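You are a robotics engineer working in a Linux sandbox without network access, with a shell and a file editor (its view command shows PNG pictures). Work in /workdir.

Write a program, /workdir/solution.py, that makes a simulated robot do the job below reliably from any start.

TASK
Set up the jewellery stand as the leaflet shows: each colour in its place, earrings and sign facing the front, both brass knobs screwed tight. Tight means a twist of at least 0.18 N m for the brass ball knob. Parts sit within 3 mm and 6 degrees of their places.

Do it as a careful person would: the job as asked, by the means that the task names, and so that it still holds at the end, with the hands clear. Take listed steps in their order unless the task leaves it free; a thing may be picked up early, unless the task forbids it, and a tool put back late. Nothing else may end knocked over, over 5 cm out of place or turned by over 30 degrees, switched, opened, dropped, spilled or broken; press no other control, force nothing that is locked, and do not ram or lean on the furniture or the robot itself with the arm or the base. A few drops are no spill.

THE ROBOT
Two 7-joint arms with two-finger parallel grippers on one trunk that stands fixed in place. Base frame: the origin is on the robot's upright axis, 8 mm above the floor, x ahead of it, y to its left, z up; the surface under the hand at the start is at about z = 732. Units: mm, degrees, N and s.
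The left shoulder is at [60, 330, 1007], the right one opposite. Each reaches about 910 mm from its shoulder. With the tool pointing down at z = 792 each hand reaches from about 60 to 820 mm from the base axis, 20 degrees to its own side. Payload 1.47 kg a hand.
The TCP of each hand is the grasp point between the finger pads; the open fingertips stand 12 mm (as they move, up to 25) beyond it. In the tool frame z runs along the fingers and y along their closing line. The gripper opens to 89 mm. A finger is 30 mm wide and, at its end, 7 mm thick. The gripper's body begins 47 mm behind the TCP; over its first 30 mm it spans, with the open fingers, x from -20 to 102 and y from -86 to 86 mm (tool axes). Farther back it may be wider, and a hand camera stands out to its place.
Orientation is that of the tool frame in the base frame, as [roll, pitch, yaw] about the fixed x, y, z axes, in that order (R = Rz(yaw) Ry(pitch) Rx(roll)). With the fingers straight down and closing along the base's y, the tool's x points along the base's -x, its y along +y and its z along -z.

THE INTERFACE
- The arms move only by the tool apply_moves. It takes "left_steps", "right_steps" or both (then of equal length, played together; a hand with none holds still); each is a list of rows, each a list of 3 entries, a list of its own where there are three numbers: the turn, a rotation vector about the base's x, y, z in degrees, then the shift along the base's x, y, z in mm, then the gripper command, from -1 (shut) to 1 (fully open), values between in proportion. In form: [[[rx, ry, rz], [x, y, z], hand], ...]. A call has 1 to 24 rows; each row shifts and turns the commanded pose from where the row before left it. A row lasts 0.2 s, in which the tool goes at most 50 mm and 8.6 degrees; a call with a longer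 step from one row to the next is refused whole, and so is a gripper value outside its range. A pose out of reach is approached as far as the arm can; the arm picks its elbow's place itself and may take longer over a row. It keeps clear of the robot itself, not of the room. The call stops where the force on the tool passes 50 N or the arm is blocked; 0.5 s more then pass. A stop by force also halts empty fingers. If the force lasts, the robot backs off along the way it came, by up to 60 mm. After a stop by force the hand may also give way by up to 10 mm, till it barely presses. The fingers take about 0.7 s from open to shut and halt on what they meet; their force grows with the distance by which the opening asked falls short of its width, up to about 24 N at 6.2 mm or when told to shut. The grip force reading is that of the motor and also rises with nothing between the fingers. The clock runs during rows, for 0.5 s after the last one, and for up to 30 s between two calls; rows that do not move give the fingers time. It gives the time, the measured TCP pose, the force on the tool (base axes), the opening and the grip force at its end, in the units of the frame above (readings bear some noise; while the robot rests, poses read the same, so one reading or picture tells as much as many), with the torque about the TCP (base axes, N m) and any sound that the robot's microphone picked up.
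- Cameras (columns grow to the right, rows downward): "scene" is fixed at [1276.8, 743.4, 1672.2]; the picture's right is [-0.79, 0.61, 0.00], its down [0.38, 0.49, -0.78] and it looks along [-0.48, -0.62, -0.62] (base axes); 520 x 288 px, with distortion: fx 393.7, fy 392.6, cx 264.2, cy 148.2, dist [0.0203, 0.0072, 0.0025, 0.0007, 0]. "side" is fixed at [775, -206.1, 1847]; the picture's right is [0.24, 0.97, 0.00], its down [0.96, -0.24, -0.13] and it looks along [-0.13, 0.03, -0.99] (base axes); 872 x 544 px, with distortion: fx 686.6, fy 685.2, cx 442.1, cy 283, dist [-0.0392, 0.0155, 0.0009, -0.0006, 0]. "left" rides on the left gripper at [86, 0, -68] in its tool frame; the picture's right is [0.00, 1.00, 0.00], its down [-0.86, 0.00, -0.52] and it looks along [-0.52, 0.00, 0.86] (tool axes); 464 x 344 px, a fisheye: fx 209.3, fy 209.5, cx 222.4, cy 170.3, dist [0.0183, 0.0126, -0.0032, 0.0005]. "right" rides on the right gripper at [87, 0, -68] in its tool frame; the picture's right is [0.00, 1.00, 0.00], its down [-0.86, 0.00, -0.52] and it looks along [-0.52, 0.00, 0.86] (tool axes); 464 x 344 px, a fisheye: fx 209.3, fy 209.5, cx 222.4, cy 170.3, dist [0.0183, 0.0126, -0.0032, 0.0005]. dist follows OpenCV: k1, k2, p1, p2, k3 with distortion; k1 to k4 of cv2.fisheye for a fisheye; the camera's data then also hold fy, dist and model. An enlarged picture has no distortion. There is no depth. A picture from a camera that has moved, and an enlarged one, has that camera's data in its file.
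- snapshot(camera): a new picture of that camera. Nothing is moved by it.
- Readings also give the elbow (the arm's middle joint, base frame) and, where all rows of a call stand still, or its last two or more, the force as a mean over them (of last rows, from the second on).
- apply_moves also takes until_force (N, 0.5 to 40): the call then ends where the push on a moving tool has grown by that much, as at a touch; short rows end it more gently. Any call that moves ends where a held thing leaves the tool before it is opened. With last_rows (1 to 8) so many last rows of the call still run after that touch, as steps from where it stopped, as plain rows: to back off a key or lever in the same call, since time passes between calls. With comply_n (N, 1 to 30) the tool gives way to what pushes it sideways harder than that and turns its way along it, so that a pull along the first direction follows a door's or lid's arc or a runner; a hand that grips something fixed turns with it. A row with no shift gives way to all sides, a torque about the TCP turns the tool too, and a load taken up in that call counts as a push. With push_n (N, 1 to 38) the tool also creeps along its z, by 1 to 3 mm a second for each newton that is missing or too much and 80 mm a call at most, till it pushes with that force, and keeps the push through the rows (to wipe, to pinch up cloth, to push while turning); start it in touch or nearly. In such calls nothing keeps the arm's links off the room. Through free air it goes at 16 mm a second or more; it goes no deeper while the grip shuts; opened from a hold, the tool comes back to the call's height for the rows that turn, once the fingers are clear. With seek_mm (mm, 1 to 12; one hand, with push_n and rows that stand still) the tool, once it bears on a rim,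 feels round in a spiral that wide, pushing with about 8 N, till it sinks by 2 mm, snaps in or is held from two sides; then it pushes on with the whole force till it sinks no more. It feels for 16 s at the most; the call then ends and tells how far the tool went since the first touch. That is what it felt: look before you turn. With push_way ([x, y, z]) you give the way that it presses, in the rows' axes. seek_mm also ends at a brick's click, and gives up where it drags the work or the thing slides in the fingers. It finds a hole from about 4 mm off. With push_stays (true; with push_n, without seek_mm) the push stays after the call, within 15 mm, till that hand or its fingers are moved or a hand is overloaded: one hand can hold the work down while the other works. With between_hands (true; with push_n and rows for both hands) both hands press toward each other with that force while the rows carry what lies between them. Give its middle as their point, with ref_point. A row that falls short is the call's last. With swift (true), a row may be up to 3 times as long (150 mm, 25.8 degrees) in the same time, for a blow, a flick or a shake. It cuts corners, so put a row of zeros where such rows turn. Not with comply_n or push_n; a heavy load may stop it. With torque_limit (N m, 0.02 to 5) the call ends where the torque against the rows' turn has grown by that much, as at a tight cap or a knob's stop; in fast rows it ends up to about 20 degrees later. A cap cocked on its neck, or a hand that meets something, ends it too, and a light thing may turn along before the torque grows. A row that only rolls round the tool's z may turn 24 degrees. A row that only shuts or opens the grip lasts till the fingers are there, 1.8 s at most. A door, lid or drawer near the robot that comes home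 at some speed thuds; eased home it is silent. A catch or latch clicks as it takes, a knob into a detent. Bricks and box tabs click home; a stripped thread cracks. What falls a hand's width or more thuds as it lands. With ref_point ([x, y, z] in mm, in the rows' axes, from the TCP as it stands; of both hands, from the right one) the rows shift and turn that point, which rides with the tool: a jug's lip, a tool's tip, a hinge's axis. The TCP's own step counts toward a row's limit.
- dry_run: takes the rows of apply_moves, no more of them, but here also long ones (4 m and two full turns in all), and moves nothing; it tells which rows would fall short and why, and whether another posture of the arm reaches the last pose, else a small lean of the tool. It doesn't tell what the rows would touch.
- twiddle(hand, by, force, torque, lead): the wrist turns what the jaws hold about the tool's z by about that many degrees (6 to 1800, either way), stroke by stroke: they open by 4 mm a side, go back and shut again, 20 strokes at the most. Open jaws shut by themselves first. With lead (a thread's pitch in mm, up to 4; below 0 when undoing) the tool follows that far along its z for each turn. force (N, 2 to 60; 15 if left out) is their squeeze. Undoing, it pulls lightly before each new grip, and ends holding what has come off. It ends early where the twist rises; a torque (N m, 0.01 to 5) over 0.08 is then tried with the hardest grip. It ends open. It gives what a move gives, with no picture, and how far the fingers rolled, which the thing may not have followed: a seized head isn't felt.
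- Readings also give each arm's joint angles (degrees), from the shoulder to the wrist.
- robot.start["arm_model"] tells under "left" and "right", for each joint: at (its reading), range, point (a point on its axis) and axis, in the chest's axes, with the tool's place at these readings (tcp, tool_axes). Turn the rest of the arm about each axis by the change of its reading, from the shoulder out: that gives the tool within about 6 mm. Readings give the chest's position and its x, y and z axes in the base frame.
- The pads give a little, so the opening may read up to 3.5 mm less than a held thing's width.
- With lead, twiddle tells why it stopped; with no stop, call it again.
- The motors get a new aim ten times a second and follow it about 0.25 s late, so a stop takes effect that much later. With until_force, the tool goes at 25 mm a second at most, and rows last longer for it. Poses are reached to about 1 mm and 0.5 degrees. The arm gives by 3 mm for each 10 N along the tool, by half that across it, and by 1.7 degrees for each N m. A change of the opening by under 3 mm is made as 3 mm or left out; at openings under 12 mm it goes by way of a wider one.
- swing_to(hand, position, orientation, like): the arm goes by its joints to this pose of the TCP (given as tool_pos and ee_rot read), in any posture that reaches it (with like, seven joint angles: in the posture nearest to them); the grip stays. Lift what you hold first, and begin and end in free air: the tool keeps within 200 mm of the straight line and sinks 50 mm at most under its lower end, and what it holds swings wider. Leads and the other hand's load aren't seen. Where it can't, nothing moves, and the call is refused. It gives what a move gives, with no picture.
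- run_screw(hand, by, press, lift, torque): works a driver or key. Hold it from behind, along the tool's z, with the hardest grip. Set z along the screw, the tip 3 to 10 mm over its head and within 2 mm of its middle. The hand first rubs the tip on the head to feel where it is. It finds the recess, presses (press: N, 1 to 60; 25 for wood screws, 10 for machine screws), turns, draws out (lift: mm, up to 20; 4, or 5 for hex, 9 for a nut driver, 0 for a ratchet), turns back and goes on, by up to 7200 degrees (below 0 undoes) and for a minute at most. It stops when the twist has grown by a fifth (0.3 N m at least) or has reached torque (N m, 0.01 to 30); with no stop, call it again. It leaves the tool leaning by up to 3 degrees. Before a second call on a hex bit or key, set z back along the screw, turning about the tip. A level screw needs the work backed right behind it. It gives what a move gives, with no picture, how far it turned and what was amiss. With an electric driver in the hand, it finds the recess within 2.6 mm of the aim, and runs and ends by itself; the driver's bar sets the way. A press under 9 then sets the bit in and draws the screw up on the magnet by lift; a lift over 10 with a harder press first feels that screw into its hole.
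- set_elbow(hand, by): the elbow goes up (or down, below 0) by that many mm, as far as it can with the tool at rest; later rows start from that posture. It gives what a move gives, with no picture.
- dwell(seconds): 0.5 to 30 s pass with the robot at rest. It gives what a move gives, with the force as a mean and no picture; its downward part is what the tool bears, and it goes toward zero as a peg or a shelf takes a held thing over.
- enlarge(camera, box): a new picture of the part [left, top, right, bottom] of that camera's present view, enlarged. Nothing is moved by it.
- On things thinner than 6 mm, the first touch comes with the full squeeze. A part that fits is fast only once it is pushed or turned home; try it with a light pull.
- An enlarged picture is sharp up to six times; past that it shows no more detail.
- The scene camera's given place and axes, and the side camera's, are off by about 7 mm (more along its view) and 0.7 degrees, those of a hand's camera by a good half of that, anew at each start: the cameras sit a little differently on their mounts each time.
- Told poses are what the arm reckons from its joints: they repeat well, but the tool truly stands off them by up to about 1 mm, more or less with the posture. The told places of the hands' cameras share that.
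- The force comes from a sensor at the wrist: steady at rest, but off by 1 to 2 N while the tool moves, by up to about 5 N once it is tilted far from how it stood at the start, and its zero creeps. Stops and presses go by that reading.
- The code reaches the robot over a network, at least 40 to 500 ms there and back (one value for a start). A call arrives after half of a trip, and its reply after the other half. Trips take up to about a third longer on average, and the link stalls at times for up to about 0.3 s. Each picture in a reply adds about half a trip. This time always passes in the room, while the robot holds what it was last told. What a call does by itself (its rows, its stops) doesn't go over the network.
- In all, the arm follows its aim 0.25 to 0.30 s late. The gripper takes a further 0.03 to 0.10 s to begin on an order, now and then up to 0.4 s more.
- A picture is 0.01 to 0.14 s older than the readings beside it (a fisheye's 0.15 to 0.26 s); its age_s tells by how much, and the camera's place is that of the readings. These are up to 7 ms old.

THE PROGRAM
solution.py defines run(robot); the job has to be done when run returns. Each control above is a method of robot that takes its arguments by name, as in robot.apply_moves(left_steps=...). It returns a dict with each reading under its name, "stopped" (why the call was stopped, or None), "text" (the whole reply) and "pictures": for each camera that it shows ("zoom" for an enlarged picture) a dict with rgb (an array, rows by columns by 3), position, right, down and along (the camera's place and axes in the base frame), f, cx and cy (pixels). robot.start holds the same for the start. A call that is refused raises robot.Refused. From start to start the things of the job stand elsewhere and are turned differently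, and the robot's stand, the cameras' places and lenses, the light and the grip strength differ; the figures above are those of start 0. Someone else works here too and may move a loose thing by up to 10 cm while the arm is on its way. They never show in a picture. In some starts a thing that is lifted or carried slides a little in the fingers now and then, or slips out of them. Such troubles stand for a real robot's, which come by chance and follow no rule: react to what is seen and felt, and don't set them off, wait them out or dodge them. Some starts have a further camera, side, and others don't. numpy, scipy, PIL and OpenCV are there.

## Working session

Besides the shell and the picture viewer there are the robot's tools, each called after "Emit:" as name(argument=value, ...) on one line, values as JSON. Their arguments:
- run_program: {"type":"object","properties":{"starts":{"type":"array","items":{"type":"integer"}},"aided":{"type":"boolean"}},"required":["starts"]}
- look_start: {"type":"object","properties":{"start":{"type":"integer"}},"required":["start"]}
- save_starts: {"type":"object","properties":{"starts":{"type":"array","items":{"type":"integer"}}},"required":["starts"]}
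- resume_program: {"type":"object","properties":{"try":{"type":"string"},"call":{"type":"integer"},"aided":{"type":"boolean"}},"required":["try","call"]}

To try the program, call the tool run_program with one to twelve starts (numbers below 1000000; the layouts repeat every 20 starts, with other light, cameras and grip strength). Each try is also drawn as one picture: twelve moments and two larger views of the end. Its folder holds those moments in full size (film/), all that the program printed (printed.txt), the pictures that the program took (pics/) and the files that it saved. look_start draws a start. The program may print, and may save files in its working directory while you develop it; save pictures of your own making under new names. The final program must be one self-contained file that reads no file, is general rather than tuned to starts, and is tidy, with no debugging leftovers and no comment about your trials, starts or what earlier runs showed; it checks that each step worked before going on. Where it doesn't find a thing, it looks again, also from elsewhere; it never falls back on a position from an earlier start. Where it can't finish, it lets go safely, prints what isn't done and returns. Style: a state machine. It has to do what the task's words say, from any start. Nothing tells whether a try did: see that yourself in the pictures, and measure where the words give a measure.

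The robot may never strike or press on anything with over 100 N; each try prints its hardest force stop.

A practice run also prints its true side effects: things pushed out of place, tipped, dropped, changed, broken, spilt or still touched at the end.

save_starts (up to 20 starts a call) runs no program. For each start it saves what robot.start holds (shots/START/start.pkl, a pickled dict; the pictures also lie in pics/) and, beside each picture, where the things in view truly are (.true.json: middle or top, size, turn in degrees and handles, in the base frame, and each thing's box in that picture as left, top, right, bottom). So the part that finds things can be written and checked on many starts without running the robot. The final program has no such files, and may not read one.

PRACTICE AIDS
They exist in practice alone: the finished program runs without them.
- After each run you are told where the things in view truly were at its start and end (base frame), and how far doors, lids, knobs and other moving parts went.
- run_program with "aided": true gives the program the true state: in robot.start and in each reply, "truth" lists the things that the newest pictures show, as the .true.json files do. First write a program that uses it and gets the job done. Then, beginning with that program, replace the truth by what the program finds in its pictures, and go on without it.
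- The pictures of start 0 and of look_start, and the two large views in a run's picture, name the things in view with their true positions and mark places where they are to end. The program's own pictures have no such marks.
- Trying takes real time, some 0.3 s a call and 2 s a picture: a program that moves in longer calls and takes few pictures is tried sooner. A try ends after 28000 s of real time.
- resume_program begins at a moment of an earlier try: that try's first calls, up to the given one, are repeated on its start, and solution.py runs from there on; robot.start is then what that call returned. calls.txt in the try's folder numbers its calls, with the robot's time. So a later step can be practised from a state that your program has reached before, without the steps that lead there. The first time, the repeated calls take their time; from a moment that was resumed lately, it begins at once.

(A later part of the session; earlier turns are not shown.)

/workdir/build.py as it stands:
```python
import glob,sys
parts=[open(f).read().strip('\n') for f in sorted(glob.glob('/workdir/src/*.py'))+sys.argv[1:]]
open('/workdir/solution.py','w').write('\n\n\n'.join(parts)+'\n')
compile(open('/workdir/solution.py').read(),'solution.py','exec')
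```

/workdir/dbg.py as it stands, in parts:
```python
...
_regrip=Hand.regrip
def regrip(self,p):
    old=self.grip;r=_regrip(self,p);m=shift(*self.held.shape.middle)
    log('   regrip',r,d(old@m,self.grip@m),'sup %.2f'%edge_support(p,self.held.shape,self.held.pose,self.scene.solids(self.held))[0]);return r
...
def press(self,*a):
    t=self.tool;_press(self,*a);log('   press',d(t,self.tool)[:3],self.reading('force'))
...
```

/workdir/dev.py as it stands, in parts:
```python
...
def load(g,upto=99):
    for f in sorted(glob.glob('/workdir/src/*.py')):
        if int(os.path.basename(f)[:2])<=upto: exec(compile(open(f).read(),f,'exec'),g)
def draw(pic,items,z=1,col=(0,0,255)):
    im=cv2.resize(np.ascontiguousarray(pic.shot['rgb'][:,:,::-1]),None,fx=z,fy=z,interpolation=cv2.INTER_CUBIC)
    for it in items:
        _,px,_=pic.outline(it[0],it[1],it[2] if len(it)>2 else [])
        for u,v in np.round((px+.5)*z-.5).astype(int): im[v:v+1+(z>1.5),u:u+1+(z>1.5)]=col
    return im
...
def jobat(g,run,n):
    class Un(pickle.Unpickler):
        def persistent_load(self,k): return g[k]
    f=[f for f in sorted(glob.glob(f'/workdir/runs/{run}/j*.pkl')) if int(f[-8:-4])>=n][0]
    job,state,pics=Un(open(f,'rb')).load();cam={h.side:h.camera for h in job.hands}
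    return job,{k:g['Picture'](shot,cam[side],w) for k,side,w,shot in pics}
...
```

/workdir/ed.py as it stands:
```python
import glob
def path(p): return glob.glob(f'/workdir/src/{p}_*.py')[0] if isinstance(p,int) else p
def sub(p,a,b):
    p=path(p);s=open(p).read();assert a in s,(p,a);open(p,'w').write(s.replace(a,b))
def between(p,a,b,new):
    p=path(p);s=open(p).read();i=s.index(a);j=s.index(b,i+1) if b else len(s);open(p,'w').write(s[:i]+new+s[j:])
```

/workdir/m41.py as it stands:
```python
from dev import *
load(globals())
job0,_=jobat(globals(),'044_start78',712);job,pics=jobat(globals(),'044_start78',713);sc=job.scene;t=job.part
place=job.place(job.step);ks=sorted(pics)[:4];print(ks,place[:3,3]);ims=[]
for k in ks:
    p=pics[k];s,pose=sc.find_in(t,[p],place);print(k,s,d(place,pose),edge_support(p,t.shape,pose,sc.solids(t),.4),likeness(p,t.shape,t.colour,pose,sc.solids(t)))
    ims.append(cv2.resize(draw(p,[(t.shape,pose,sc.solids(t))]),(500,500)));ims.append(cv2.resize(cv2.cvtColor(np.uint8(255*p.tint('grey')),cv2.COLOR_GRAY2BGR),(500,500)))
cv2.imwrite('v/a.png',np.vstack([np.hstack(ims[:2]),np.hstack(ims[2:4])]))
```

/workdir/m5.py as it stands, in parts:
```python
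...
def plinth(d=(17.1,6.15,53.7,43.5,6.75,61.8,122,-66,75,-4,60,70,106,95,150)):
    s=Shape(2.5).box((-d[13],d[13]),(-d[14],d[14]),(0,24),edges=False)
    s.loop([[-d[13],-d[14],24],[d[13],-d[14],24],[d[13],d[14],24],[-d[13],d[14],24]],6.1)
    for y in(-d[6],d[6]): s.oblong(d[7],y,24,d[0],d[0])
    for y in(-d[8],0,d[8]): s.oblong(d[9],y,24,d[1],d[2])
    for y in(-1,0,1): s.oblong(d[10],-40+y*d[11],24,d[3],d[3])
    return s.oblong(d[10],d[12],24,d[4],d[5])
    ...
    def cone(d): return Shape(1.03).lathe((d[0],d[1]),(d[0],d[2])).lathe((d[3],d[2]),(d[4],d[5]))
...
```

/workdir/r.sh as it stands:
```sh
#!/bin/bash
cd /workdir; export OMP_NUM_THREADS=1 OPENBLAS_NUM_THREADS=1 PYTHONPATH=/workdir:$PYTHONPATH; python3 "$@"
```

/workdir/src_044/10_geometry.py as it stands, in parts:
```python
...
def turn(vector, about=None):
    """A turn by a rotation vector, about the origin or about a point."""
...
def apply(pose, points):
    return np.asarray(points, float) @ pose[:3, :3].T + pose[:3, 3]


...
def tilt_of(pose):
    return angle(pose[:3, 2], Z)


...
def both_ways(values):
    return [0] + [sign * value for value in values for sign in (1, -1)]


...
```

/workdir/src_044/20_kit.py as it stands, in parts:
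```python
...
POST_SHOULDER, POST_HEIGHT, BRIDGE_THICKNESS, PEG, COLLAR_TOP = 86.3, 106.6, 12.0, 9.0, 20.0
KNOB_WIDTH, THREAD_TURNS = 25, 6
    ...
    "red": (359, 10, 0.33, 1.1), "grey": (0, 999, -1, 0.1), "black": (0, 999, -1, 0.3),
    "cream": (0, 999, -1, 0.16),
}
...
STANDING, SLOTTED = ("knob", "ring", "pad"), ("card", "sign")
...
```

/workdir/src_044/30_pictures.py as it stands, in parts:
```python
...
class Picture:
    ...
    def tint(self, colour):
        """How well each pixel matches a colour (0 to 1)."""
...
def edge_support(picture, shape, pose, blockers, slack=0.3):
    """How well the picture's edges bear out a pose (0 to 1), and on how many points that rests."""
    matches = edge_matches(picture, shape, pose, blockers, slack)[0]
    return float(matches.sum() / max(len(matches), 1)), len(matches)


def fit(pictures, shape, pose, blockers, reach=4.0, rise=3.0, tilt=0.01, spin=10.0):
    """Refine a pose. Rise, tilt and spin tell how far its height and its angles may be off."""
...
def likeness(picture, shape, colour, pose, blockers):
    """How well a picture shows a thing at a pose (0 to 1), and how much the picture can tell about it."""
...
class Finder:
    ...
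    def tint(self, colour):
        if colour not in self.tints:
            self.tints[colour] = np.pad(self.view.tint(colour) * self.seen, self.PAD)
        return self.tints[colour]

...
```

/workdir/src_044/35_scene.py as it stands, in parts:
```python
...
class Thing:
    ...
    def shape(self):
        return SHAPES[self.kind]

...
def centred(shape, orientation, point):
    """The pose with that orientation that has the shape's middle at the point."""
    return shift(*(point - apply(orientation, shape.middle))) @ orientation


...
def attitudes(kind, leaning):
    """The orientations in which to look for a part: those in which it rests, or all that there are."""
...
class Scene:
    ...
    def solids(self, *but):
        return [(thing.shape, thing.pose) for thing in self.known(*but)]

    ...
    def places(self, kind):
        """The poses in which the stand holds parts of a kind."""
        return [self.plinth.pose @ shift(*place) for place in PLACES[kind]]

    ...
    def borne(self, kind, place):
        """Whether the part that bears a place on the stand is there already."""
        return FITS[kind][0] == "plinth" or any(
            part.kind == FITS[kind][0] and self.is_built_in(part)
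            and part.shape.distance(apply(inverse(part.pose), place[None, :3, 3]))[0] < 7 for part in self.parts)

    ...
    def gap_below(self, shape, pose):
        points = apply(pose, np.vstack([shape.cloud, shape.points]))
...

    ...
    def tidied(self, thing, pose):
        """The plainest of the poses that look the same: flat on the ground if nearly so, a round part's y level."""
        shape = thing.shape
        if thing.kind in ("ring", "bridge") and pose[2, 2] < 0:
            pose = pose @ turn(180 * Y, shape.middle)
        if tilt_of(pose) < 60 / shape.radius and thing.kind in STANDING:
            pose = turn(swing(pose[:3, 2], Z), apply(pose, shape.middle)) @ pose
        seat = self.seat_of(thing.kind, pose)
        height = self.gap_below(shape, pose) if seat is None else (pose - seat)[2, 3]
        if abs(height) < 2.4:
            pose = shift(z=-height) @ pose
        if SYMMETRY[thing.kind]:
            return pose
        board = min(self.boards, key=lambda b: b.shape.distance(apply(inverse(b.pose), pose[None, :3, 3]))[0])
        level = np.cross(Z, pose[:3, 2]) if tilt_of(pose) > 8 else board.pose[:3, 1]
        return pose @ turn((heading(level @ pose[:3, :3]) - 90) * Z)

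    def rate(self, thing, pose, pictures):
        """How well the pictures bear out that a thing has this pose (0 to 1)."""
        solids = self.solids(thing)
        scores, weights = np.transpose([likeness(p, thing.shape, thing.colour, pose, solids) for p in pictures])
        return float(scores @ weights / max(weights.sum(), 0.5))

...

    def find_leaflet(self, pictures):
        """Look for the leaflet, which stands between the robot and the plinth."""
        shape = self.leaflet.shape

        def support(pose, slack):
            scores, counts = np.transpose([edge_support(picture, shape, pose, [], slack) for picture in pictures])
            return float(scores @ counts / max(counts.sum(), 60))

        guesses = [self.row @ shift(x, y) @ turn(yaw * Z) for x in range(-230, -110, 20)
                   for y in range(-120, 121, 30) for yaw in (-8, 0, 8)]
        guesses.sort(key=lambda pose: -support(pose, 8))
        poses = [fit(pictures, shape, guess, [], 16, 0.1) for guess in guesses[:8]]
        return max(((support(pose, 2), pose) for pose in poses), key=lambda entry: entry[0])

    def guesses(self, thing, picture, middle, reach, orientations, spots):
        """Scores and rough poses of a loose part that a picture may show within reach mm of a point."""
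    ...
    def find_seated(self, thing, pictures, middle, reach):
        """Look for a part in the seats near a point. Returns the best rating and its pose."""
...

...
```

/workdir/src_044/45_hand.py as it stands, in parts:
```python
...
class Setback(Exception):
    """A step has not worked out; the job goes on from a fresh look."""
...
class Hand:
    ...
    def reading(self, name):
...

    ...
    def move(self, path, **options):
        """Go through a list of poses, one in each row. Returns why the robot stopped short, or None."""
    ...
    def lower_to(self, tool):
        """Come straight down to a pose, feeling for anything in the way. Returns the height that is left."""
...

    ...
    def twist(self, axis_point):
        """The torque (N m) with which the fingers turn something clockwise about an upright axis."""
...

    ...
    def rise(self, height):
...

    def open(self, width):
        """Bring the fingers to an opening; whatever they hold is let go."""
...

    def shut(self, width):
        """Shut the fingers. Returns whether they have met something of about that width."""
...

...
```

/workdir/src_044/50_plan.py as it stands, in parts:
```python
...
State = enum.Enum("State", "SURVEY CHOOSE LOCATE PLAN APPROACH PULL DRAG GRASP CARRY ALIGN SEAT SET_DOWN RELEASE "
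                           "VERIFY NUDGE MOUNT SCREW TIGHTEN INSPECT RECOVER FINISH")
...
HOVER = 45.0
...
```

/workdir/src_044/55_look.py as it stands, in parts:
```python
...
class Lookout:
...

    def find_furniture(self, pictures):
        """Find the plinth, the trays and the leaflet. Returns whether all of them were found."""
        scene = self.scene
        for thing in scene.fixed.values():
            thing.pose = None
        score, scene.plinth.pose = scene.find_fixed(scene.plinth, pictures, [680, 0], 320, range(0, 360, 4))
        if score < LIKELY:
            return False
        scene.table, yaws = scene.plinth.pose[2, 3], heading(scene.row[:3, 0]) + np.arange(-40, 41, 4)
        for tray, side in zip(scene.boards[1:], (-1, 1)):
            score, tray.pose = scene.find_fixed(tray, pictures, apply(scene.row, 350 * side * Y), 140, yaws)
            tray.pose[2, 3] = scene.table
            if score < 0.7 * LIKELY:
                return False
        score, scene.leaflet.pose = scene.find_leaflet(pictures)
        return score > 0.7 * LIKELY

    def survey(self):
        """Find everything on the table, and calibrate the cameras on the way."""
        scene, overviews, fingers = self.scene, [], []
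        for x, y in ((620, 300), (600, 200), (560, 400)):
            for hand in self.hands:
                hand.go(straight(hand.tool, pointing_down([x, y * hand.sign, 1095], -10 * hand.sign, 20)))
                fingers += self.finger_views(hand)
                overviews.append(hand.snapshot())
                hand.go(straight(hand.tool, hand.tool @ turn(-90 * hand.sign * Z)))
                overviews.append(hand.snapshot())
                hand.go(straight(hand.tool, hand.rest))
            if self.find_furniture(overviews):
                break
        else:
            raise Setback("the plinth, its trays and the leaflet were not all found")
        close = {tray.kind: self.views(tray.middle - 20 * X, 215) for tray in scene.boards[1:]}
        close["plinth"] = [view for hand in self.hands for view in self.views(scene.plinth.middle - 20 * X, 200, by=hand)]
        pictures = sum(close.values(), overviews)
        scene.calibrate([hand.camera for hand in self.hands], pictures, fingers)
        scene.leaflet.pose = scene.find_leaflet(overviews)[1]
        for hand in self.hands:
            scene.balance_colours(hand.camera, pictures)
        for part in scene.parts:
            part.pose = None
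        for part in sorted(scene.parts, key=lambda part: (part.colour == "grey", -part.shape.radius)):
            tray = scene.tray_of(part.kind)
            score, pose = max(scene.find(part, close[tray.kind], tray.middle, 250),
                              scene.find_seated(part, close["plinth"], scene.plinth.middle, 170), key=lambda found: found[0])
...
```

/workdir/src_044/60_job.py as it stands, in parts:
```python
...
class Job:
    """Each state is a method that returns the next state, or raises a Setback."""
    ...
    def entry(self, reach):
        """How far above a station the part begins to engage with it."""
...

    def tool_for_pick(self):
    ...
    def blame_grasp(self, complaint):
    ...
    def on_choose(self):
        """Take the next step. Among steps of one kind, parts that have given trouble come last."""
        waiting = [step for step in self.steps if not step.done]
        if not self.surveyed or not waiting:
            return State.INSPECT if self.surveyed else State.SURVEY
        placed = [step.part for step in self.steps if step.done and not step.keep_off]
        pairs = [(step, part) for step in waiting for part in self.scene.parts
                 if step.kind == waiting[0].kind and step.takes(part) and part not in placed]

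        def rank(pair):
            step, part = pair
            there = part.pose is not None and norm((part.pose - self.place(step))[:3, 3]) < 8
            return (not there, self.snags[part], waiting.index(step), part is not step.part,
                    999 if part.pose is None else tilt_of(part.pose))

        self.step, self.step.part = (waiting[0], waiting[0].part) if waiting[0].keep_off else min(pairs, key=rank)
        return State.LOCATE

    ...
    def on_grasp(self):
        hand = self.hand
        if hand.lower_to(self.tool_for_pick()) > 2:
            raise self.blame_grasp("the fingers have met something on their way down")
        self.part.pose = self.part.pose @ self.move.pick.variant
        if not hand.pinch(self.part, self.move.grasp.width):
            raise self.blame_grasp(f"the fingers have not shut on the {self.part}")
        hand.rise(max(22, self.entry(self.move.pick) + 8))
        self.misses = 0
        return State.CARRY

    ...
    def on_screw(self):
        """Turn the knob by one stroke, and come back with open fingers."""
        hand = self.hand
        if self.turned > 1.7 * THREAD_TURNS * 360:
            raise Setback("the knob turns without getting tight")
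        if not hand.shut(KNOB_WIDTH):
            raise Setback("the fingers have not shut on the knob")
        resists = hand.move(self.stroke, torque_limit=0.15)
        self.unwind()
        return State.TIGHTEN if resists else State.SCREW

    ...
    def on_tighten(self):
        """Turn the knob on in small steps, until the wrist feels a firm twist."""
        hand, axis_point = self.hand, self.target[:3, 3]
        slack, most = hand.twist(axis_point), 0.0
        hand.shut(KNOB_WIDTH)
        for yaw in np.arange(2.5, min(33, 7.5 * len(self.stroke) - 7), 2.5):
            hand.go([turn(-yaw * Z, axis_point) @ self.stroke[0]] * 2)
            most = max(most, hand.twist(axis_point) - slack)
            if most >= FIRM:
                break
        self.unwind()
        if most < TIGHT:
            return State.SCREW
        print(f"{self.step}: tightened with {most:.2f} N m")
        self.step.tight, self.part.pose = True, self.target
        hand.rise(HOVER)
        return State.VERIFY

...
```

View /workdir/v/a.png

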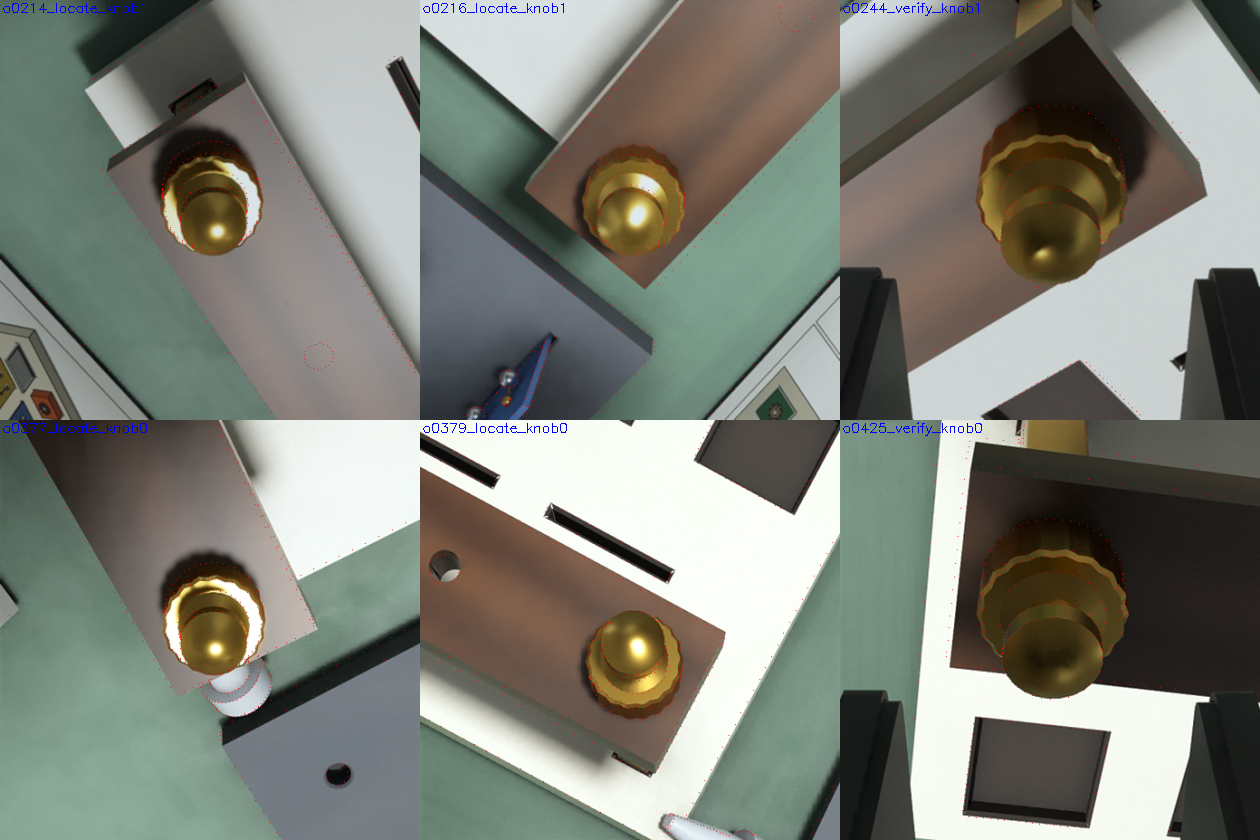

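```bash
cd /workdir && cat > /tmp/e.py <<'E'
from ed import *
sub(35,'''        height = self.gap_below(shape, pose) if seat''','''        if thing.kind == "post" and seat is not None and tilt_of(pose) < 6:  # Gripped askew, it would jam in its socket.
            pose = centred(shape, seat, apply(pose, shape.middle))
        height = self.gap_below(shape, pose) if seat''')
sub(35,'''        solids = self.solids(thing)
        scores, weights = np.transpose([likeness(p, thing.shape, thing.colour, pose, solids) for p in pictures])''','''        solids, colour = self.solids(thing), thing.colour
        if colour == "grey" and pose[2, 3] > self.table + POST_SHOULDER:  # The bridge throws its colour on a cone.
            colour = "tinged"
        scores, weights = np.transpose([likeness(p, thing.shape, colour, pose, solids) for p in pictures])''')
sub(20,'''"cream": (0, 999, -1, 0.16),''','''"cream": (0, 999, -1, 0.16), "tinged": (0, 999, -1, 0.45),''')
sub(45,'''    def regrip(self''','''    def lift(self, height, own_weight):
        """Lift the held part and return True, or put it back if it is stuck and brings something else along."""
        for risen, step in ((6, 6), (height, height - 6)):
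            self.rise(step)
            if self.weight > own_weight + 3:
                self.press(risen, 3)
                self.open(self.opening + 10)
                return False
        return True

    def regrip(self''')
sub(60,'''        hand = self.hand
        if hand.lower_to(self.tool_for_pick()) > 2:''','''        hand, own_weight = self.hand, self.hand.weight
        if hand.lower_to(self.tool_for_pick()) > 2:''')
sub(60,'''        hand.rise(max(22, self.entry(self.move.pick) + 8))
''','''        if not hand.lift(min(HOVER, self.entry(self.move.pick) + 22), own_weight):
            raise self.blame_grasp(f"the {self.part} is stuck")
''')
sub(60,'''        if not hand.shut(KNOB_WIDTH):
            raise Setback("the fingers have not shut on the knob")
        resists = hand.move(self.stroke, torque_limit=0.15)
''','''        slack = hand.twist(axis_point)
        if not hand.shut(KNOB_WIDTH):
            raise Setback("the fingers have not shut on the knob")
        resists = hand.move(self.stroke, torque_limit=0.15) or hand.twist(axis_point) > slack + 0.1
''')
sub(60,'''        hand = self.hand
        if self.turned >''','''        hand, axis_point = self.hand, self.target[:3, 3]
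        if self.turned >''')
sub(60,'''            return State.INSPECT if self.surveyed else State.SURVEY
''','''            return State.INSPECT if self.surveyed else State.SURVEY
        waiting.sort(key=lambda step: self.inspected and step.kind not in SLOTTED)
''')
sub(55,'def find_furniture(self, pictures):','def find_furniture(self, pictures, reach):')
sub(55,'"""Find the plinth, the trays and the leaflet. Returns','"""Find the plinth, and the trays and the leaflet within reach mm of their places beside it. Returns')
sub(55,'Returns whether all of them were found."""','Returns success."""')
sub(55,'350 * side * Y), 140, yaws)','350 * side * Y), reach, yaws)')
sub(55,'scene.find_leaflet(pictures)','scene.find_leaflet(pictures, reach)')
sub(55,'scene.find_leaflet(overviews)','scene.find_leaflet(overviews, reach)')
sub(55,'for x, y in ((620, 300), (600, 200), (560, 400)):','for x, y, reach in ((620, 300, 140), (600, 200, 220), (560, 400, 300)):')
sub(55,'self.find_furniture(overviews)','self.find_furniture(overviews, reach)')
sub(35,'def find_leaflet(self, pictures):','def find_leaflet(self, pictures, reach):')
sub(35,'for y in range(-120, 121, 30) for yaw','for y in both_ways(range(30, reach, 30)) for yaw')
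E
PYTHONPATH=. python3 /tmp/e.py; grep -n -A3 "def both_ways" src/10*; cat > x.py <<'E'
RESUME=('044_start96',170)
STOP=lambda job,name:name=='verify'
_unwind=Job.unwind
def unwind(self):
    h=self.hand;a=h.twist(self.target[:3,3]);g=h.reading('grasp_force');_unwind(self);print('turned %.0f twist %.2f slack %.2f'%(self.turned,a,h.twist(self.target[:3,3])),g)
Job.unwind=unwind
E
python3 build.py dbg.py x.py; ./r.sh m41.py
```

```text
80:def both_ways(values):
81-    return [0] + [sign * value for value in values for sign in (1, -1)]
82-
83-
[714, 716, 718, 720] [ 622.34 -164.02  842.72]
714 0.6981618961979029 [-0.53 -0.18  0.15 -0.06 -0.02 -0.  ] (0.6981618961979029, 152) (np.float64(0.44032143281112884), np.float64(2.543046357615894))
716 0.7578308702932703 [ 0.54 -0.42  0.1  -0.26 -0.25 -0.  ] (0.7578308702932703, 144) (np.float64(0.3310218299005497), np.float64(2.3684210526315788))
718 0.6066519941059078 [-0.09 -0.27 -0.01 -0.22 -0.09 -0.  ] (0.6066519941059078, 139) (np.float64(0.23127496994240102), np.float64(1.3551803372150575))
720 0.6600951887983065 [-0.46  0.38  0.01  0.    0.44  0.  ] (0.6600951887983065, 139) (np.float64(0.19670928028951576), np.float64(1.3893163213184556))
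```

Emit:
resume_program(try="044_start96", call=170, aided=true)

```text
start 96: the program ran to its end; ended at 435 s after 27 calls; force stops 0; side effects: none; picture: runs/045_start96/film.png
truly, at the start (base frame, mm): cream display plinth middle [677.0, 51.0, 757.0], turned 88.0 degrees; square brass post middle [603.0, -408.0, 804.0], turned 91.0 degrees; square brass post middle [603.0, -348.0, 804.0], turned 91.0 degrees; walnut bridge middle [731.0, -292.0, 775.0], turned 91.0 degrees; grey ring cone middle [524.0, -408.0, 772.0], turned 157.0 degrees; wide gold ring middle [660.0, 334.0, 765.0], turned 88.0 degrees; pink earring card middle [602.0, 472.0, 782.0], turned 88.0 degrees; green brooch pad middle [742.0, 390.0, 773.0], turned 110.0 degrees; grey ring cone middle [529.0, -335.0, 772.0], turned 103.0 degrees; wide red ring middle [662.0, 386.0, 765.0], turned 88.0 degrees; blue earring card middle [596.0, 296.0, 782.0], turned 88.0 degrees; purple brooch pad middle [739.0, 464.0, 773.0], turned 88.0 degrees; grey ring cone middle [585.0, -113.0, 765.0], turned -19.0 degrees; wide teal ring middle [658.0, 282.0, 765.0], turned 88.0 degrees; yellow earring card middle [599.0, 384.0, 782.0], turned 88.0 degrees; orange brooch pad middle [732.0, 294.0, 773.0], turned 88.0 degrees
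truly, at the end (base frame, mm): cream display plinth middle [677.0, 51.0, 757.0], turned 88.0 degrees; square brass post middle [616.0, 176.0, 810.0], turned 85.0 degrees; square brass post middle [606.0, -68.0, 810.0], turned 88.0 degrees; walnut bridge middle [611.0, 55.0, 847.0], turned 87.0 degrees; grey ring cone middle [524.0, -408.0, 772.0], turned 157.0 degrees; wide gold ring middle [660.0, 334.0, 765.0], turned 88.0 degrees; pink earring card middle [602.0, 472.0, 782.0], turned 88.0 degrees; green brooch pad middle [742.0, 390.0, 773.0], turned 110.0 degrees; grey ring cone middle [529.0, -335.0, 772.0], turned 103.0 degrees; wide red ring middle [662.0, 386.0, 765.0], turned 88.0 degrees; blue earring card middle [596.0, 296.0, 782.0], turned 88.0 degrees; purple brooch pad middle [739.0, 464.0, 773.0], turned 88.0 degrees; grey ring cone middle [585.0, -113.0, 765.0], turned -18.0 degrees; wide teal ring middle [658.0, 282.0, 765.0], turned 88.0 degrees; yellow earring card middle [599.0, 384.0, 782.0], turned 88.0 degrees; orange brooch pad middle [732.0, 294.0, 773.0], turned 88.0 degrees
turned 1062 twist 0.02 slack 0.01 27.9
turned 1387 twist 0.01 slack 0.00 27.7
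turned 1712 twist 0.03 slack 0.00 27.7
turned 2037 twist 0.02 slack 0.00 27.6
turned 2362 twist 0.17 slack 0.01 27.6
turned 2372 twist 0.29 slack 0.00 27.7
knob 2: tightened with 0.28 N m
tilts ca1 ca1 co59 ca1
real 64 s, cpu 1 s, 85 MB
```

```bash
cd /workdir && : > x.py && cat > m44.py <<'E'
from dev import *
load(globals())
for run in sorted(glob.glob('runs/044*')+glob.glob('runs/038*')):
    out=[]
    for f in sorted(glob.glob(run+'/o*_verify_bridge*')+glob.glob(run+'/o*_verify_cone*')+glob.glob(run+'/o*_locate_knob*')):
        n=int(os.path.basename(f)[1:5]);job,pics=jobat(globals(),run[5:],n);sc=job.scene
        if n not in pics or not sc.borne('cone',sc.places('cone')[0]): continue
        t=job.part if 'cone' in f else [p for p in sc.parts if p.kind=='cone'][0]
        s=sc.find_seated(t,[pics[n]],sc.plinth.middle,170)[0]
        if s: out.append(('CONE' if 'cone' in f else 'none')+'%.2f'%s)
    print(run,*out)
E
./r.sh m44.py; python3 build.py dbg.py x.py
```

```text
runs/038_start68 none0.10 none0.04 none0.03
runs/038_start69 none0.09 CONE0.05 CONE0.10
runs/038_start70 none0.12 CONE0.03 CONE0.11
runs/038_start71 none0.12 none0.08 CONE0.06 CONE0.07
runs/038_start72 none0.21 CONE0.11
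runs/038_start74
runs/044_start74 none0.12 CONE0.01 CONE0.07
runs/044_start76 none0.12 CONE0.05 CONE0.09
runs/044_start77 none0.13 none0.06 none0.02 CONE0.09
runs/044_start78 none0.09 CONE0.03 CONE0.06 CONE0.10
runs/044_start94
runs/044_start96 none0.11 none0.01 none0.11 none0.09 CONE0.09 CONE0.08
```

Emit:
run_program(starts=[80,81,82,83,84,94], aided=true)

```text
start 80: the simulator could not run this start; take another

start 81: the program ran to its end; ended at 1909 s after 836 calls; force stops 0; side effects: none; picture: runs/046_start81/film.png
truly, at the start (base frame, mm): cream display plinth middle [709.0, 45.0, 752.0], turned 101.0 degrees; square brass post middle [718.0, -400.0, 798.0], turned 98.0 degrees; square brass post middle [709.0, -341.0, 798.0], turned 98.0 degrees; walnut bridge middle [829.0, -268.0, 770.0], turned 98.0 degrees; grey ring cone middle [795.0, -442.0, 766.0], turned 161.0 degrees; wide gold ring middle [656.0, 339.0, 760.0], turned 98.0 degrees; pink earring card middle [574.0, 464.0, 777.0], turned 98.0 degrees; green brooch pad middle [722.0, 397.0, 767.0], turned 98.0 degrees; grey ring cone middle [603.0, -321.0, 750.0], turned -78.0 degrees; wide red ring middle [656.0, 378.0, 760.0], turned 32.0 degrees; blue earring card middle [599.0, 290.0, 777.0], turned 98.0 degrees; purple brooch pad middle [710.0, 481.0, 767.0], turned 98.0 degrees; grey ring cone middle [635.0, -224.0, 766.0], turned -97.0 degrees; wide teal ring middle [650.0, 236.0, 751.0], turned 1.0 degrees; yellow earring card middle [587.0, 377.0, 777.0], turned 98.0 degrees; orange brooch pad middle [734.0, 313.0, 767.0], turned 98.0 degrees
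truly, at the end (base frame, mm): cream display plinth middle [709.0, 45.0, 752.0], turned 101.0 degrees; square brass post middle [622.0, 153.0, 804.0], turned 99.0 degrees; square brass post middle [667.0, -87.0, 804.0], turned 98.0 degrees; walnut bridge middle [645.0, 34.0, 842.0], turned 100.0 degrees; grey ring cone middle [645.0, 34.0, 865.0], turned -103.0 degrees; wide gold ring middle [656.0, -27.0, 863.0], turned 2.0 degrees; pink earring card middle [723.0, -29.0, 783.0], turned 101.0 degrees; green brooch pad middle [789.0, -51.0, 769.0], turned -169.0 degrees; grey ring cone middle [656.0, -27.0, 865.0], turned -180.0 degrees; wide red ring middle [645.0, 34.0, 863.0], turned -8.0 degrees; blue earring card middle [709.0, 45.0, 783.0], turned 101.0 degrees; purple brooch pad middle [776.0, 17.0, 769.0], turned 10.0 degrees; grey ring cone middle [634.0, 95.0, 865.0], turned -64.0 degrees; wide teal ring middle [635.0, 95.0, 863.0], turned -162.0 degrees; yellow earring card middle [696.0, 119.0, 783.0], turned 101.0 degrees; orange brooch pad middle [763.0, 86.0, 769.0], turned 101.0 degrees
knob 2: tightened with 0.31 N m
knob 1: tightened with 0.37 N m
ring 2: the red ring is no longer where it was
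The stand is set up.
tilts ca1 ca1
real 1967 s, cpu 303 s, 482 MB

start 82: the program ran to its end; ended at 2511 s after 959 calls; force stops 0; side effects: none; picture: runs/046_start82/film.png
truly, at the start (base frame, mm): cream display plinth middle [735.0, -105.0, 748.0], turned 88.0 degrees; square brass post middle [639.0, -593.0, 795.0], turned 76.0 degrees; square brass post middle [653.0, -535.0, 795.0], turned 76.0 degrees; walnut bridge middle [791.0, -512.0, 766.0], turned 76.0 degrees; grey ring cone middle [591.0, -394.0, 747.0], turned -139.0 degrees; wide gold ring middle [719.0, 178.0, 757.0], turned 88.0 degrees; pink earring card middle [662.0, 317.0, 773.0], turned 88.0 degrees; green brooch pad middle [795.0, 223.0, 764.0], turned 88.0 degrees; grey ring cone middle [583.0, -494.0, 763.0], turned 179.0 degrees; wide red ring middle [707.0, 219.0, 757.0], turned 91.0 degrees; blue earring card middle [654.0, 141.0, 773.0], turned 88.0 degrees; purple brooch pad middle [798.0, 308.0, 764.0], turned 88.0 degrees; grey ring cone middle [651.0, -296.0, 763.0], turned 12.0 degrees; wide teal ring middle [698.0, 115.0, 757.0], turned 131.0 degrees; yellow earring card middle [658.0, 229.0, 773.0], turned 88.0 degrees; orange brooch pad middle [791.0, 138.0, 764.0], turned 88.0 degrees
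truly, at the end (base frame, mm): cream display plinth middle [735.0, -104.0, 748.0], turned 88.0 degrees; square brass post middle [663.0, -224.0, 801.0], turned 85.0 degrees; square brass post middle [674.0, 20.0, 801.0], turned 85.0 degrees; walnut bridge middle [669.0, -101.0, 838.0], turned 88.0 degrees; grey ring cone middle [667.0, -163.0, 862.0], turned -115.0 degrees; wide gold ring middle [668.0, -162.0, 860.0], turned 94.0 degrees; pink earring card middle [733.0, -179.0, 779.0], turned 88.0 degrees; green brooch pad middle [789.0, -217.0, 766.0], turned 178.0 degrees; grey ring cone middle [671.0, -39.0, 862.0], turned -133.0 degrees; wide red ring middle [670.0, -102.0, 860.0], turned 48.0 degrees; blue earring card middle [737.0, -104.0, 779.0], turned 88.0 degrees; purple brooch pad middle [793.0, -147.0, 766.0], turned 178.0 degrees; grey ring cone middle [669.0, -101.0, 862.0], turned 102.0 degrees; wide teal ring middle [672.0, -39.0, 860.0], turned 118.0 degrees; yellow earring card middle [740.0, -30.0, 779.0], turned 88.0 degrees; orange brooch pad middle [565.0, 267.0, 756.0], turned 80.0 degrees
knob 2: tightened with 0.32 N m
knob 1: tightened with 0.28 N m
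card 1: no grip takes the pink card to its place for now
pad 3: there is no clear way for the orange pad
pad 3: there is no clear way for the orange pad
pad 3: there is no clear way for the orange pad
pad 3: there is no clear way for the orange pad
pad 3: there is no clear way for the orange pad
pad 3: there is no clear way for the orange pad
pad 3: there is no clear way for the orange pad
pad 3: there is no clear way for the orange pad
pad 3: there is no clear way for the orange pad
pad 3: there is no clear way for the orange pad
pad 3: there is no clear way for the orange pad
Not done: pad 3, sign 1
tilts ca6 ca6 ca6 pa90
real 2638 s, cpu 653 s, 564 MB

start 83: the program ran to its end; ended at 2176 s after 1082 calls; force stops 0; side effects: none; picture: runs/046_start83/film.png
truly, at the start (base frame, mm): cream display plinth middle [702.0, 24.0, 758.0], turned 104.0 degrees; square brass post middle [772.0, -417.0, 804.0], turned 104.0 degrees; square brass post middle [758.0, -359.0, 804.0], turned 104.0 degrees; walnut bridge middle [870.0, -274.0, 776.0], turned 104.0 degrees; grey ring cone middle [660.0, -327.0, 756.0], turned -65.0 degrees; wide gold ring middle [633.0, 319.0, 766.0], turned 102.0 degrees; pink earring card middle [543.0, 438.0, 783.0], turned 102.0 degrees; green brooch pad middle [695.0, 381.0, 773.0], turned 102.0 degrees; grey ring cone middle [725.0, -444.0, 772.0], turned 143.0 degrees; wide red ring middle [636.0, 379.0, 766.0], turned 154.0 degrees; blue earring card middle [580.0, 266.0, 783.0], turned 102.0 degrees; purple brooch pad middle [709.0, 449.0, 773.0], turned -137.0 degrees; grey ring cone middle [717.0, -193.0, 779.0], turned 104.0 degrees; wide teal ring middle [644.0, 268.0, 766.0], turned 102.0 degrees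; yellow earring card middle [561.0, 352.0, 783.0], turned 102.0 degrees; orange brooch pad middle [713.0, 298.0, 773.0], turned 102.0 degrees
truly, at the end (base frame, mm): cream display plinth middle [702.0, 24.0, 758.0], turned 104.0 degrees; square brass post middle [610.0, 127.0, 810.0], turned 101.0 degrees; square brass post middle [667.0, -110.0, 810.0], turned 101.0 degrees; walnut bridge middle [640.0, 8.0, 848.0], turned 104.0 degrees; grey ring cone middle [655.0, -52.0, 871.0], turned -178.0 degrees; wide gold ring middle [655.0, -53.0, 869.0], turned 75.0 degrees; pink earring card middle [720.0, -49.0, 789.0], turned 104.0 degrees; green brooch pad middle [787.0, -69.0, 775.0], turned 103.0 degrees; grey ring cone middle [640.0, 8.0, 871.0], turned 156.0 degrees; wide red ring middle [641.0, 8.0, 869.0], turned 112.0 degrees; blue earring card middle [703.0, 24.0, 788.0], turned 104.0 degrees; purple brooch pad middle [771.0, -1.0, 775.0], turned -166.0 degrees; grey ring cone middle [625.0, 68.0, 871.0], turned 124.0 degrees; wide teal ring middle [626.0, 68.0, 869.0], turned 77.0 degrees; yellow earring card middle [685.0, 97.0, 789.0], turned 104.0 degrees; orange brooch pad middle [754.0, 68.0, 775.0], turned 104.0 degrees
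knob 2: tightened with 0.34 N m
knob 1: tightened with 0.30 N m
card 3: the left arm finds no clear way
card 3: the left arm finds no clear way
card 3: the left arm finds no clear way
card 3: the left arm finds no clear way
card 3: the left arm finds no clear way
card 3: the left arm finds no clear way
card 3: the left arm finds no clear way
card 3: the left arm finds no clear way
card 3: the left arm finds no clear way
card 3: the left arm finds no clear way
card 3: the left arm finds no clear way
card 3: the left arm finds no clear way
card 3: the left arm finds no clear way
card 3: the left arm finds no clear way
card 3: the left arm finds no clear way
card 3: the left arm finds no clear way
card 3: the left arm finds no clear way
card 3: the left arm finds no clear way
card 3: the left arm finds no clear way
card 3: the left arm finds no clear way
card 3: the left arm finds no clear way
card 3: the left arm finds no clear way
card 3: the left arm finds no clear way
Getting clear: the left arm finds no clear way
Not done: card 3, sign 1
tilts ca2 ca1
real 2158 s, cpu 428 s, 397 MB

start 84: the program ran to its end; ended at 1793 s after 711 calls; force stops 0; side effects: none; picture: runs/046_start84/film.png
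truly, at the start (base frame, mm): cream display plinth middle [668.0, -72.0, 744.0], turned 96.0 degrees; square brass post middle [657.0, -521.0, 791.0], turned 96.0 degrees; square brass post middle [651.0, -462.0, 791.0], turned 96.0 degrees; walnut bridge middle [773.0, -393.0, 762.0], turned 96.0 degrees; grey ring cone middle [588.0, -390.0, 759.0], turned 3.0 degrees; wide gold ring middle [633.0, 212.0, 753.0], turned 96.0 degrees; pink earring card middle [557.0, 341.0, 769.0], turned 96.0 degrees; green brooch pad middle [702.0, 267.0, 760.0], turned 96.0 degrees; grey ring cone middle [638.0, -347.0, 766.0], turned 96.0 degrees; wide red ring middle [614.0, 275.0, 753.0], turned 171.0 degrees; blue earring card middle [575.0, 165.0, 769.0], turned 96.0 degrees; purple brooch pad middle [700.0, 325.0, 760.0], turned -66.0 degrees; grey ring cone middle [542.0, -276.0, 742.0], turned -95.0 degrees; wide teal ring middle [620.0, 152.0, 753.0], turned -67.0 degrees; yellow earring card middle [566.0, 253.0, 769.0], turned 96.0 degrees; orange brooch pad middle [710.0, 182.0, 760.0], turned 96.0 degrees
truly, at the end (base frame, mm): cream display plinth middle [668.0, -72.0, 744.0], turned 96.0 degrees; square brass post middle [590.0, 43.0, 797.0], turned 94.0 degrees; square brass post middle [614.0, -200.0, 797.0], turned 93.0 degrees; walnut bridge middle [603.0, -78.0, 834.0], turned 96.0 degrees; grey ring cone middle [603.0, -79.0, 858.0], turned 24.0 degrees; wide gold ring middle [610.0, -141.0, 856.0], turned 107.0 degrees; pink earring card middle [675.0, -146.0, 775.0], turned 96.0 degrees; green brooch pad middle [738.0, -175.0, 762.0], turned -174.0 degrees; grey ring cone middle [597.0, -16.0, 858.0], turned 132.0 degrees; wide red ring middle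 [603.0, -79.0, 856.0], turned 103.0 degrees; blue earring card middle [668.0, -72.0, 775.0], turned 96.0 degrees; purple brooch pad middle [731.0, -105.0, 762.0], turned -84.0 degrees; grey ring cone middle [609.0, -140.0, 858.0], turned -144.0 degrees; wide teal ring middle [598.0, -16.0, 856.0], turned -87.0 degrees; yellow earring card middle [661.0, 3.0, 775.0], turned 96.0 degrees; orange brooch pad middle [725.0, -36.0, 762.0], turned 96.0 degrees
knob 2: tightened with 0.26 N m
knob 1: tightened with 0.38 N m
ring 1: the gold ring is no longer where it was
The stand is set up.
tilts ca1 ca1 ca1
real 1822 s, cpu 287 s, 507 MB

start 94: the program ran to its end; ended at 651 s after 276 calls; force stops 0; side effects: none; picture: runs/046_start94/film.png
truly, at the start (base frame, mm): cream display plinth middle [699.0, 192.0, 759.0], turned 103.0 degrees; square brass post middle [787.0, -254.0, 805.0], turned 106.0 degrees; square brass post middle [771.0, -197.0, 805.0], turned 106.0 degrees; walnut bridge middle [880.0, -109.0, 777.0], turned 106.0 degrees; grey ring cone middle [649.0, -49.0, 757.0], turned 101.0 degrees; wide gold ring middle [678.0, 473.0, 767.0], turned 100.0 degrees; pink earring card middle [593.0, 596.0, 784.0], turned 100.0 degrees; green brooch pad middle [743.0, 532.0, 774.0], turned 100.0 degrees; grey ring cone middle [697.0, -281.0, 773.0], turned 17.0 degrees; wide red ring middle [669.0, 524.0, 767.0], turned 100.0 degrees; blue earring card middle [622.0, 423.0, 784.0], turned 100.0 degrees; purple brooch pad middle [721.0, 581.0, 774.0], turned -171.0 degrees; grey ring cone middle [640.0, -135.0, 773.0], turned -38.0 degrees; wide teal ring middle [686.0, 421.0, 767.0], turned 100.0 degrees; yellow earring card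 middle [608.0, 509.0, 784.0], turned 100.0 degrees; orange brooch pad middle [757.0, 448.0, 774.0], turned 100.0 degrees
truly, at the end (base frame, mm): cream display plinth middle [699.0, 192.0, 759.0], turned 103.0 degrees; square brass post middle [607.0, 297.0, 811.0], turned 103.0 degrees; square brass post middle [661.0, 59.0, 811.0], turned -77.0 degrees; walnut bridge middle [822.0, -111.0, 769.0], turned 99.0 degrees; grey ring cone middle [649.0, -49.0, 757.0], turned 101.0 degrees; wide gold ring middle [678.0, 473.0, 767.0], turned 100.0 degrees; pink earring card middle [593.0, 596.0, 784.0], turned 100.0 degrees; green brooch pad middle [743.0, 532.0, 774.0], turned 100.0 degrees; grey ring cone middle [697.0, -281.0, 773.0], turned 17.0 degrees; wide red ring middle [669.0, 524.0, 767.0], turned 100.0 degrees; blue earring card middle [622.0, 423.0, 784.0], turned 100.0 degrees; purple brooch pad middle [721.0, 581.0, 774.0], turned -171.0 degrees; grey ring cone middle [640.0, -135.0, 773.0], turned -38.0 degrees; wide teal ring middle [686.0, 421.0, 767.0], turned 100.0 degrees; yellow earring card middle [608.0, 509.0, 784.0], turned 100.0 degrees; orange brooch pad middle [757.0, 448.0, 774.0], turned 100.0 degrees
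post 1: there is no clear way for the gold post
post 1: there is no clear way for the gold post
bridge 1: no grip takes the walnut bridge to its place for now
bridge 1: no grip takes the walnut bridge to its place for now
bridge 1: no grip takes the walnut bridge to its place for now
bridge 1: no grip takes the walnut bridge to its place for now
bridge 1: no grip takes the walnut bridge to its place for now
bridge 1: no grip takes the walnut bridge to its place for now
bridge 1: no grip takes the walnut bridge to its place for now
bridge 1: no grip takes the walnut bridge to its place for now
bridge 1: no grip takes the walnut bridge to its place for now
bridge 1: no grip takes the walnut bridge to its place for now
bridge 1: too many attempts
Not done: bridge 1, knob 2, knob 1, cone 3, cone 2, cone 1, ring 1, ring 2, ring 3, card 1, card 2, card 3, pad 1, pad 2, pad 3, sign 1
tilts co106 ca1 ca1 ca1
real 798 s, cpu 227 s, 394 MB
```

```bash
cd /workdir && grep -E "pad2" runs/046_start82/log.txt | head -16 | cut -c1-150; echo; grep -B9 -m1 "finds no clear" runs/046_start83/log.txt | cut -c1-170; echo; grep -E "post0|bridge|X" runs/046_start94/log.txt | head -44 | cut -c1-150
```

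```text
708 locate_pad2 orange pad [791.3 137.1 763. ] tilt 0 [ -0.8  -0.3 -16.7] 5s
708 plan_pad2 left cost 1.9 GRASP [550.3 264.2 736.2] lean 13/13 tilt 0 56 56 5s
715 grasp_pad2 40.0 25.8 [ 0.3  0.7 -0.1] 0s
719 set_down_pad2 0s
726 locate_pad2 orange pad [549.9 263.8 742.2] tilt 176 [-0.5 -1.2 16.8] 5s
726 plan_pad2 left cost 9.5 GRASP [561.1 263.8 756.1] lean 49/37 tilt 90 56 56 16s
734 grasp_pad2 40.0 25.7 [ 0.8  0.5 -0.5] 0s
739 set_down_pad2 0s
746 locate_pad2 orange pad [557.1 264.1 756.4] tilt 89 [-14.8   0.8   0.1] 9s
746 plan_pad2 left cost 19.3 GRASP [ 522.9 -375.2  736.2] lean 30/61 tilt 20 56 46 14s
753 grasp_pad2 40.0 25.6 [0.5 1.3 0. ] 0s
755 carry_pad2 SETBACK there is no clear way for the orange pad
755 recover_pad2 0s
759 set_down_pad2 0s
766 locate_pad2 orange pad [557.9 264.4 756.7] tilt 89 [0.8 0.5 0.3] 9s
766 plan_pad2 left cost 19.4 GRASP [ 522.9 -375.2  736.2] lean 30/61 tilt 20 56 46 14s

   fit find_in purple pad 0.88 [ 0.6 -0.8  0.6  1.6  0.6  0. ]
   fit find_in orange pad 0.79 [0.4 0.1 0.8 1.4 0.4 0.1]
   fit find_in black sign 0.74 [0.1 0.1 0.5 0.  0.1 0.4]
730 inspect_sign0 7s
734 locate_card0 pink card [719.  -48.4 788.3] tilt 1 [ 1.  -3.2  2. ] 2s
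738 locate_card1 blue card [702.9  25.  788.2] tilt 2 [ 2.2 -2.9  0.4] 2s
757 nudge_card1 left lean 14 from 3.1 balance -1.0 w 40.2 4s
   fit find_in blue card 0.84 [-1.2  1.6 -0.7  0.4  3.1 -0. ]
758 verify_card1 True [ 0.8  1.2 -0.9] [ 1.2  2.9 -0. ] lean 2.4 [('pink', 0), ('blue', 2), ('yell', 1)] 1s
772 locate_card2 SETBACK the left arm finds no clear way

45 survey_post0 746.0843233987775 [698.2 191.9 758.1] [-4.6 -3.   1.7 -0.1 -0.1 -0.1  0.3  0.1 -0.3] [-1.   2.  -2.8 -0.4  0.1 -0.  -0.3 -0.1  0.3] 10
89 locate_post0 gold post [ 770.2 -196.7  803.4] tilt 0 [-0.   0.3  0. ] 2s
89 plan_post0 right cost 0.7 GRASP goal lean 7/7 tilt 0 30 30 0s
96 grasp_post0 5.7 19.6 [-0.1  0.3 -0.6] 0s
99 align_post0 0s
108 seat_post0 CARRY [ 0.3 -4.3 41.4  0.2 -0.3  0.3] [ 0.1 -1.8 -0.5] 0s
111 align_post0 0s
113 carry_post0 SETBACK there is no clear way for the gold post
113 recover_post0 0s
115 carry_post0 SETBACK there is no clear way for the gold post
118 recover_post0 0s
149 locate_post0 gold post [672.7  39.9 794.3] tilt 35 [ 18.4 -47.9 -22.8] 48s
149 plan_post0 left cost 1.8 GRASP goal lean 19/17 tilt 0 30 30 0s
156 grasp_post0 14.1 20.6 [ 0.1  0.3 -1.4] 0s
160 align_post0 0s
165 seat_post0 RELEASE [ 0.1 -0.5 -0.4 -0.6  0.1  0. ] [-1.7  0.3  6.1] 0s
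168 verify_post0 True [-0.4  0.2  0. ] [ 0.8 -0.5 89.9] lean -0.1 [('pink', 1), ('blue', 1), ('yell', 1)] 0s
174 locate_bridge0 walnut bridge [ 880.3 -107.2  776.1] tilt 1 [0.1 1.7 0. ] 1s
174 plan_bridge0 1s
180 locate_knobX gold knob [ 811.6 -158.3  776.6] tilt 0 [-2.8 10.8  0. ] 4s
180 plan_knobX right cost 2.1 GRASP [ 744.2 -331.2  746.1] lean 17/17 tilt 0 41 41 1s
187 grasp_knobX 25.5 20.9 [-0.3  0.2 -0.6] 0s
191 set_down_knobX 0s
198 locate_knobX gold knob [ 744.3 -331.   760.6] tilt 0 [ 0.1  0.2 -0.4] 3s
202 locate_bridge0 walnut bridge [ 879.9 -106.7  776.1] tilt 0 [-0.5  0.5  0. ] 1s
202 plan_bridge0 right cost 3.0 DRAG [ 781.  -131.6  762.3] lean 40/40 tilt 0 60 60 1s
210 drag_bridge0 0s
219 locate_bridge0 walnut bridge [ 837.6 -108.8  774.1] tilt 2 [56.4 23.   5.8] 5s
219 plan_bridge0 right cost 2.2 PULL [ 760.4 -121.1  766.9] lean 36/36 tilt 2 60 60 1s
226 pull_bridge0 0s
235 locate_bridge0 walnut bridge [ 821.1 -111.4  768.8] tilt 1 [60.6  9.6 -4.2] 5s
235 plan_bridge0 SETBACK no grip takes the walnut bridge to its place for now
235 recover_bridge0 0s
239 locate_bridge0 walnut bridge [ 820.9 -111.4  768.5] tilt 0 [-0.1  0.1 -0.3] 3s
239 plan_bridge0 SETBACK no grip takes the walnut bridge to its place for now
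239 recover_bridge0 0s
243 locate_bridge0 walnut bridge [ 821.  -111.3  768.7] tilt 0 [0.1 0.1 0.2] 3s
243 plan_bridge0 SETBACK no grip takes the walnut bridge to its place for now
243 recover_bridge0 0s
247 locate_bridge0 walnut bridge [ 820.9 -111.4  768.7] tilt 1 [-0.1 -0.1  0.1] 3s
247 plan_bridge0 SETBACK no grip takes the walnut bridge to its place for now
247 recover_bridge0 0s
251 locate_bridge0 walnut bridge [ 821.1 -111.4  768.5] tilt 1 [ 0.2  0.  -0.2] 3s
251 plan_bridge0 SETBACK no grip takes the walnut bridge to its place for now
```

```bash
cd /workdir && cat > m45.py <<'E'
from dev import *
load(globals())
job,pics=jobat(globals(),'046_start82',726);sc=job.scene;t=job.part;P=list(pics.values())[-2:]
up=fit(P,t.shape,centred(t.shape,t.pose@turn(180*X),t.middle+4*Z),sc.solids(t),4,.7,1)
ims=[]
for q in (t.pose,up):
    print(tilt_of(q),sc.gap_below(t.shape,q),sc.rate(t,q,P),[edge_support(p,t.shape,q,sc.solids(t),.4) for p in P])
    ims.append(np.hstack([cv2.resize(draw(p,[(t.shape,q)]),(480,480)) for p in P]+[cv2.resize(cv2.cvtColor(np.uint8(255*P[0].tint('orange')),cv2.COLOR_GRAY2BGR),(480,480))]))
for p in P:
    for s,g in sc.guesses(t,p,t.middle,25,attitudes('pad',False),8): 
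        f=fit(P,t.shape,g,sc.solids(t),2.5,.7,1);print('%.2f'%s,apply(g,t.shape.middle),'%.0f'%tilt_of(g),'%.2f'%sc.rate(t,f,P))
cv2.imwrite('v/a.png',np.vstack(ims))
E
./r.sh m45.py
```

```text
176.20886588398076 -5.2700153268372105 0.7909492342760305 [(0.7922883305206259, 136), (0.7896101380314352, 116)]
1.6969133229954434 0.5760192494585681 0.7686517238616943 [(0.8184252992845716, 216), (0.5541670126867715, 192)]
1.03 [552.28 264.74 747.03] 180 0.77
0.94 [549.21 264.74 747.03] 0 0.77
0.70 [554.08 263.04 756.1 ] 90 0.38
0.64 [550.23 268.83 747.03] 0 0.41
0.62 [551.26 268.83 747.03] 180 0.35
0.53 [543.06 264.74 747.03] 180 0.29
0.50 [543.06 266.79 747.03] 0 0.15
0.48 [546.23 263.04 756.1 ] 90 0.12
0.89 [549.86 264.88 747.03] 180 0.77
0.81 [549.86 262.83 747.03] 0 0.77
0.77 [549.88 263.28 756.1 ] 90 0.13
0.74 [548.89 279.97 756.1 ] 90 0.33
0.67 [549.86 259.76 747.03] 180 0.30
0.61 [549.86 275.12 747.03] 180 0.29
0.52 [558.71 277.02 756.1 ] 90 0.19
0.52 [547.91 278.99 756.1 ] 90 0.17
```

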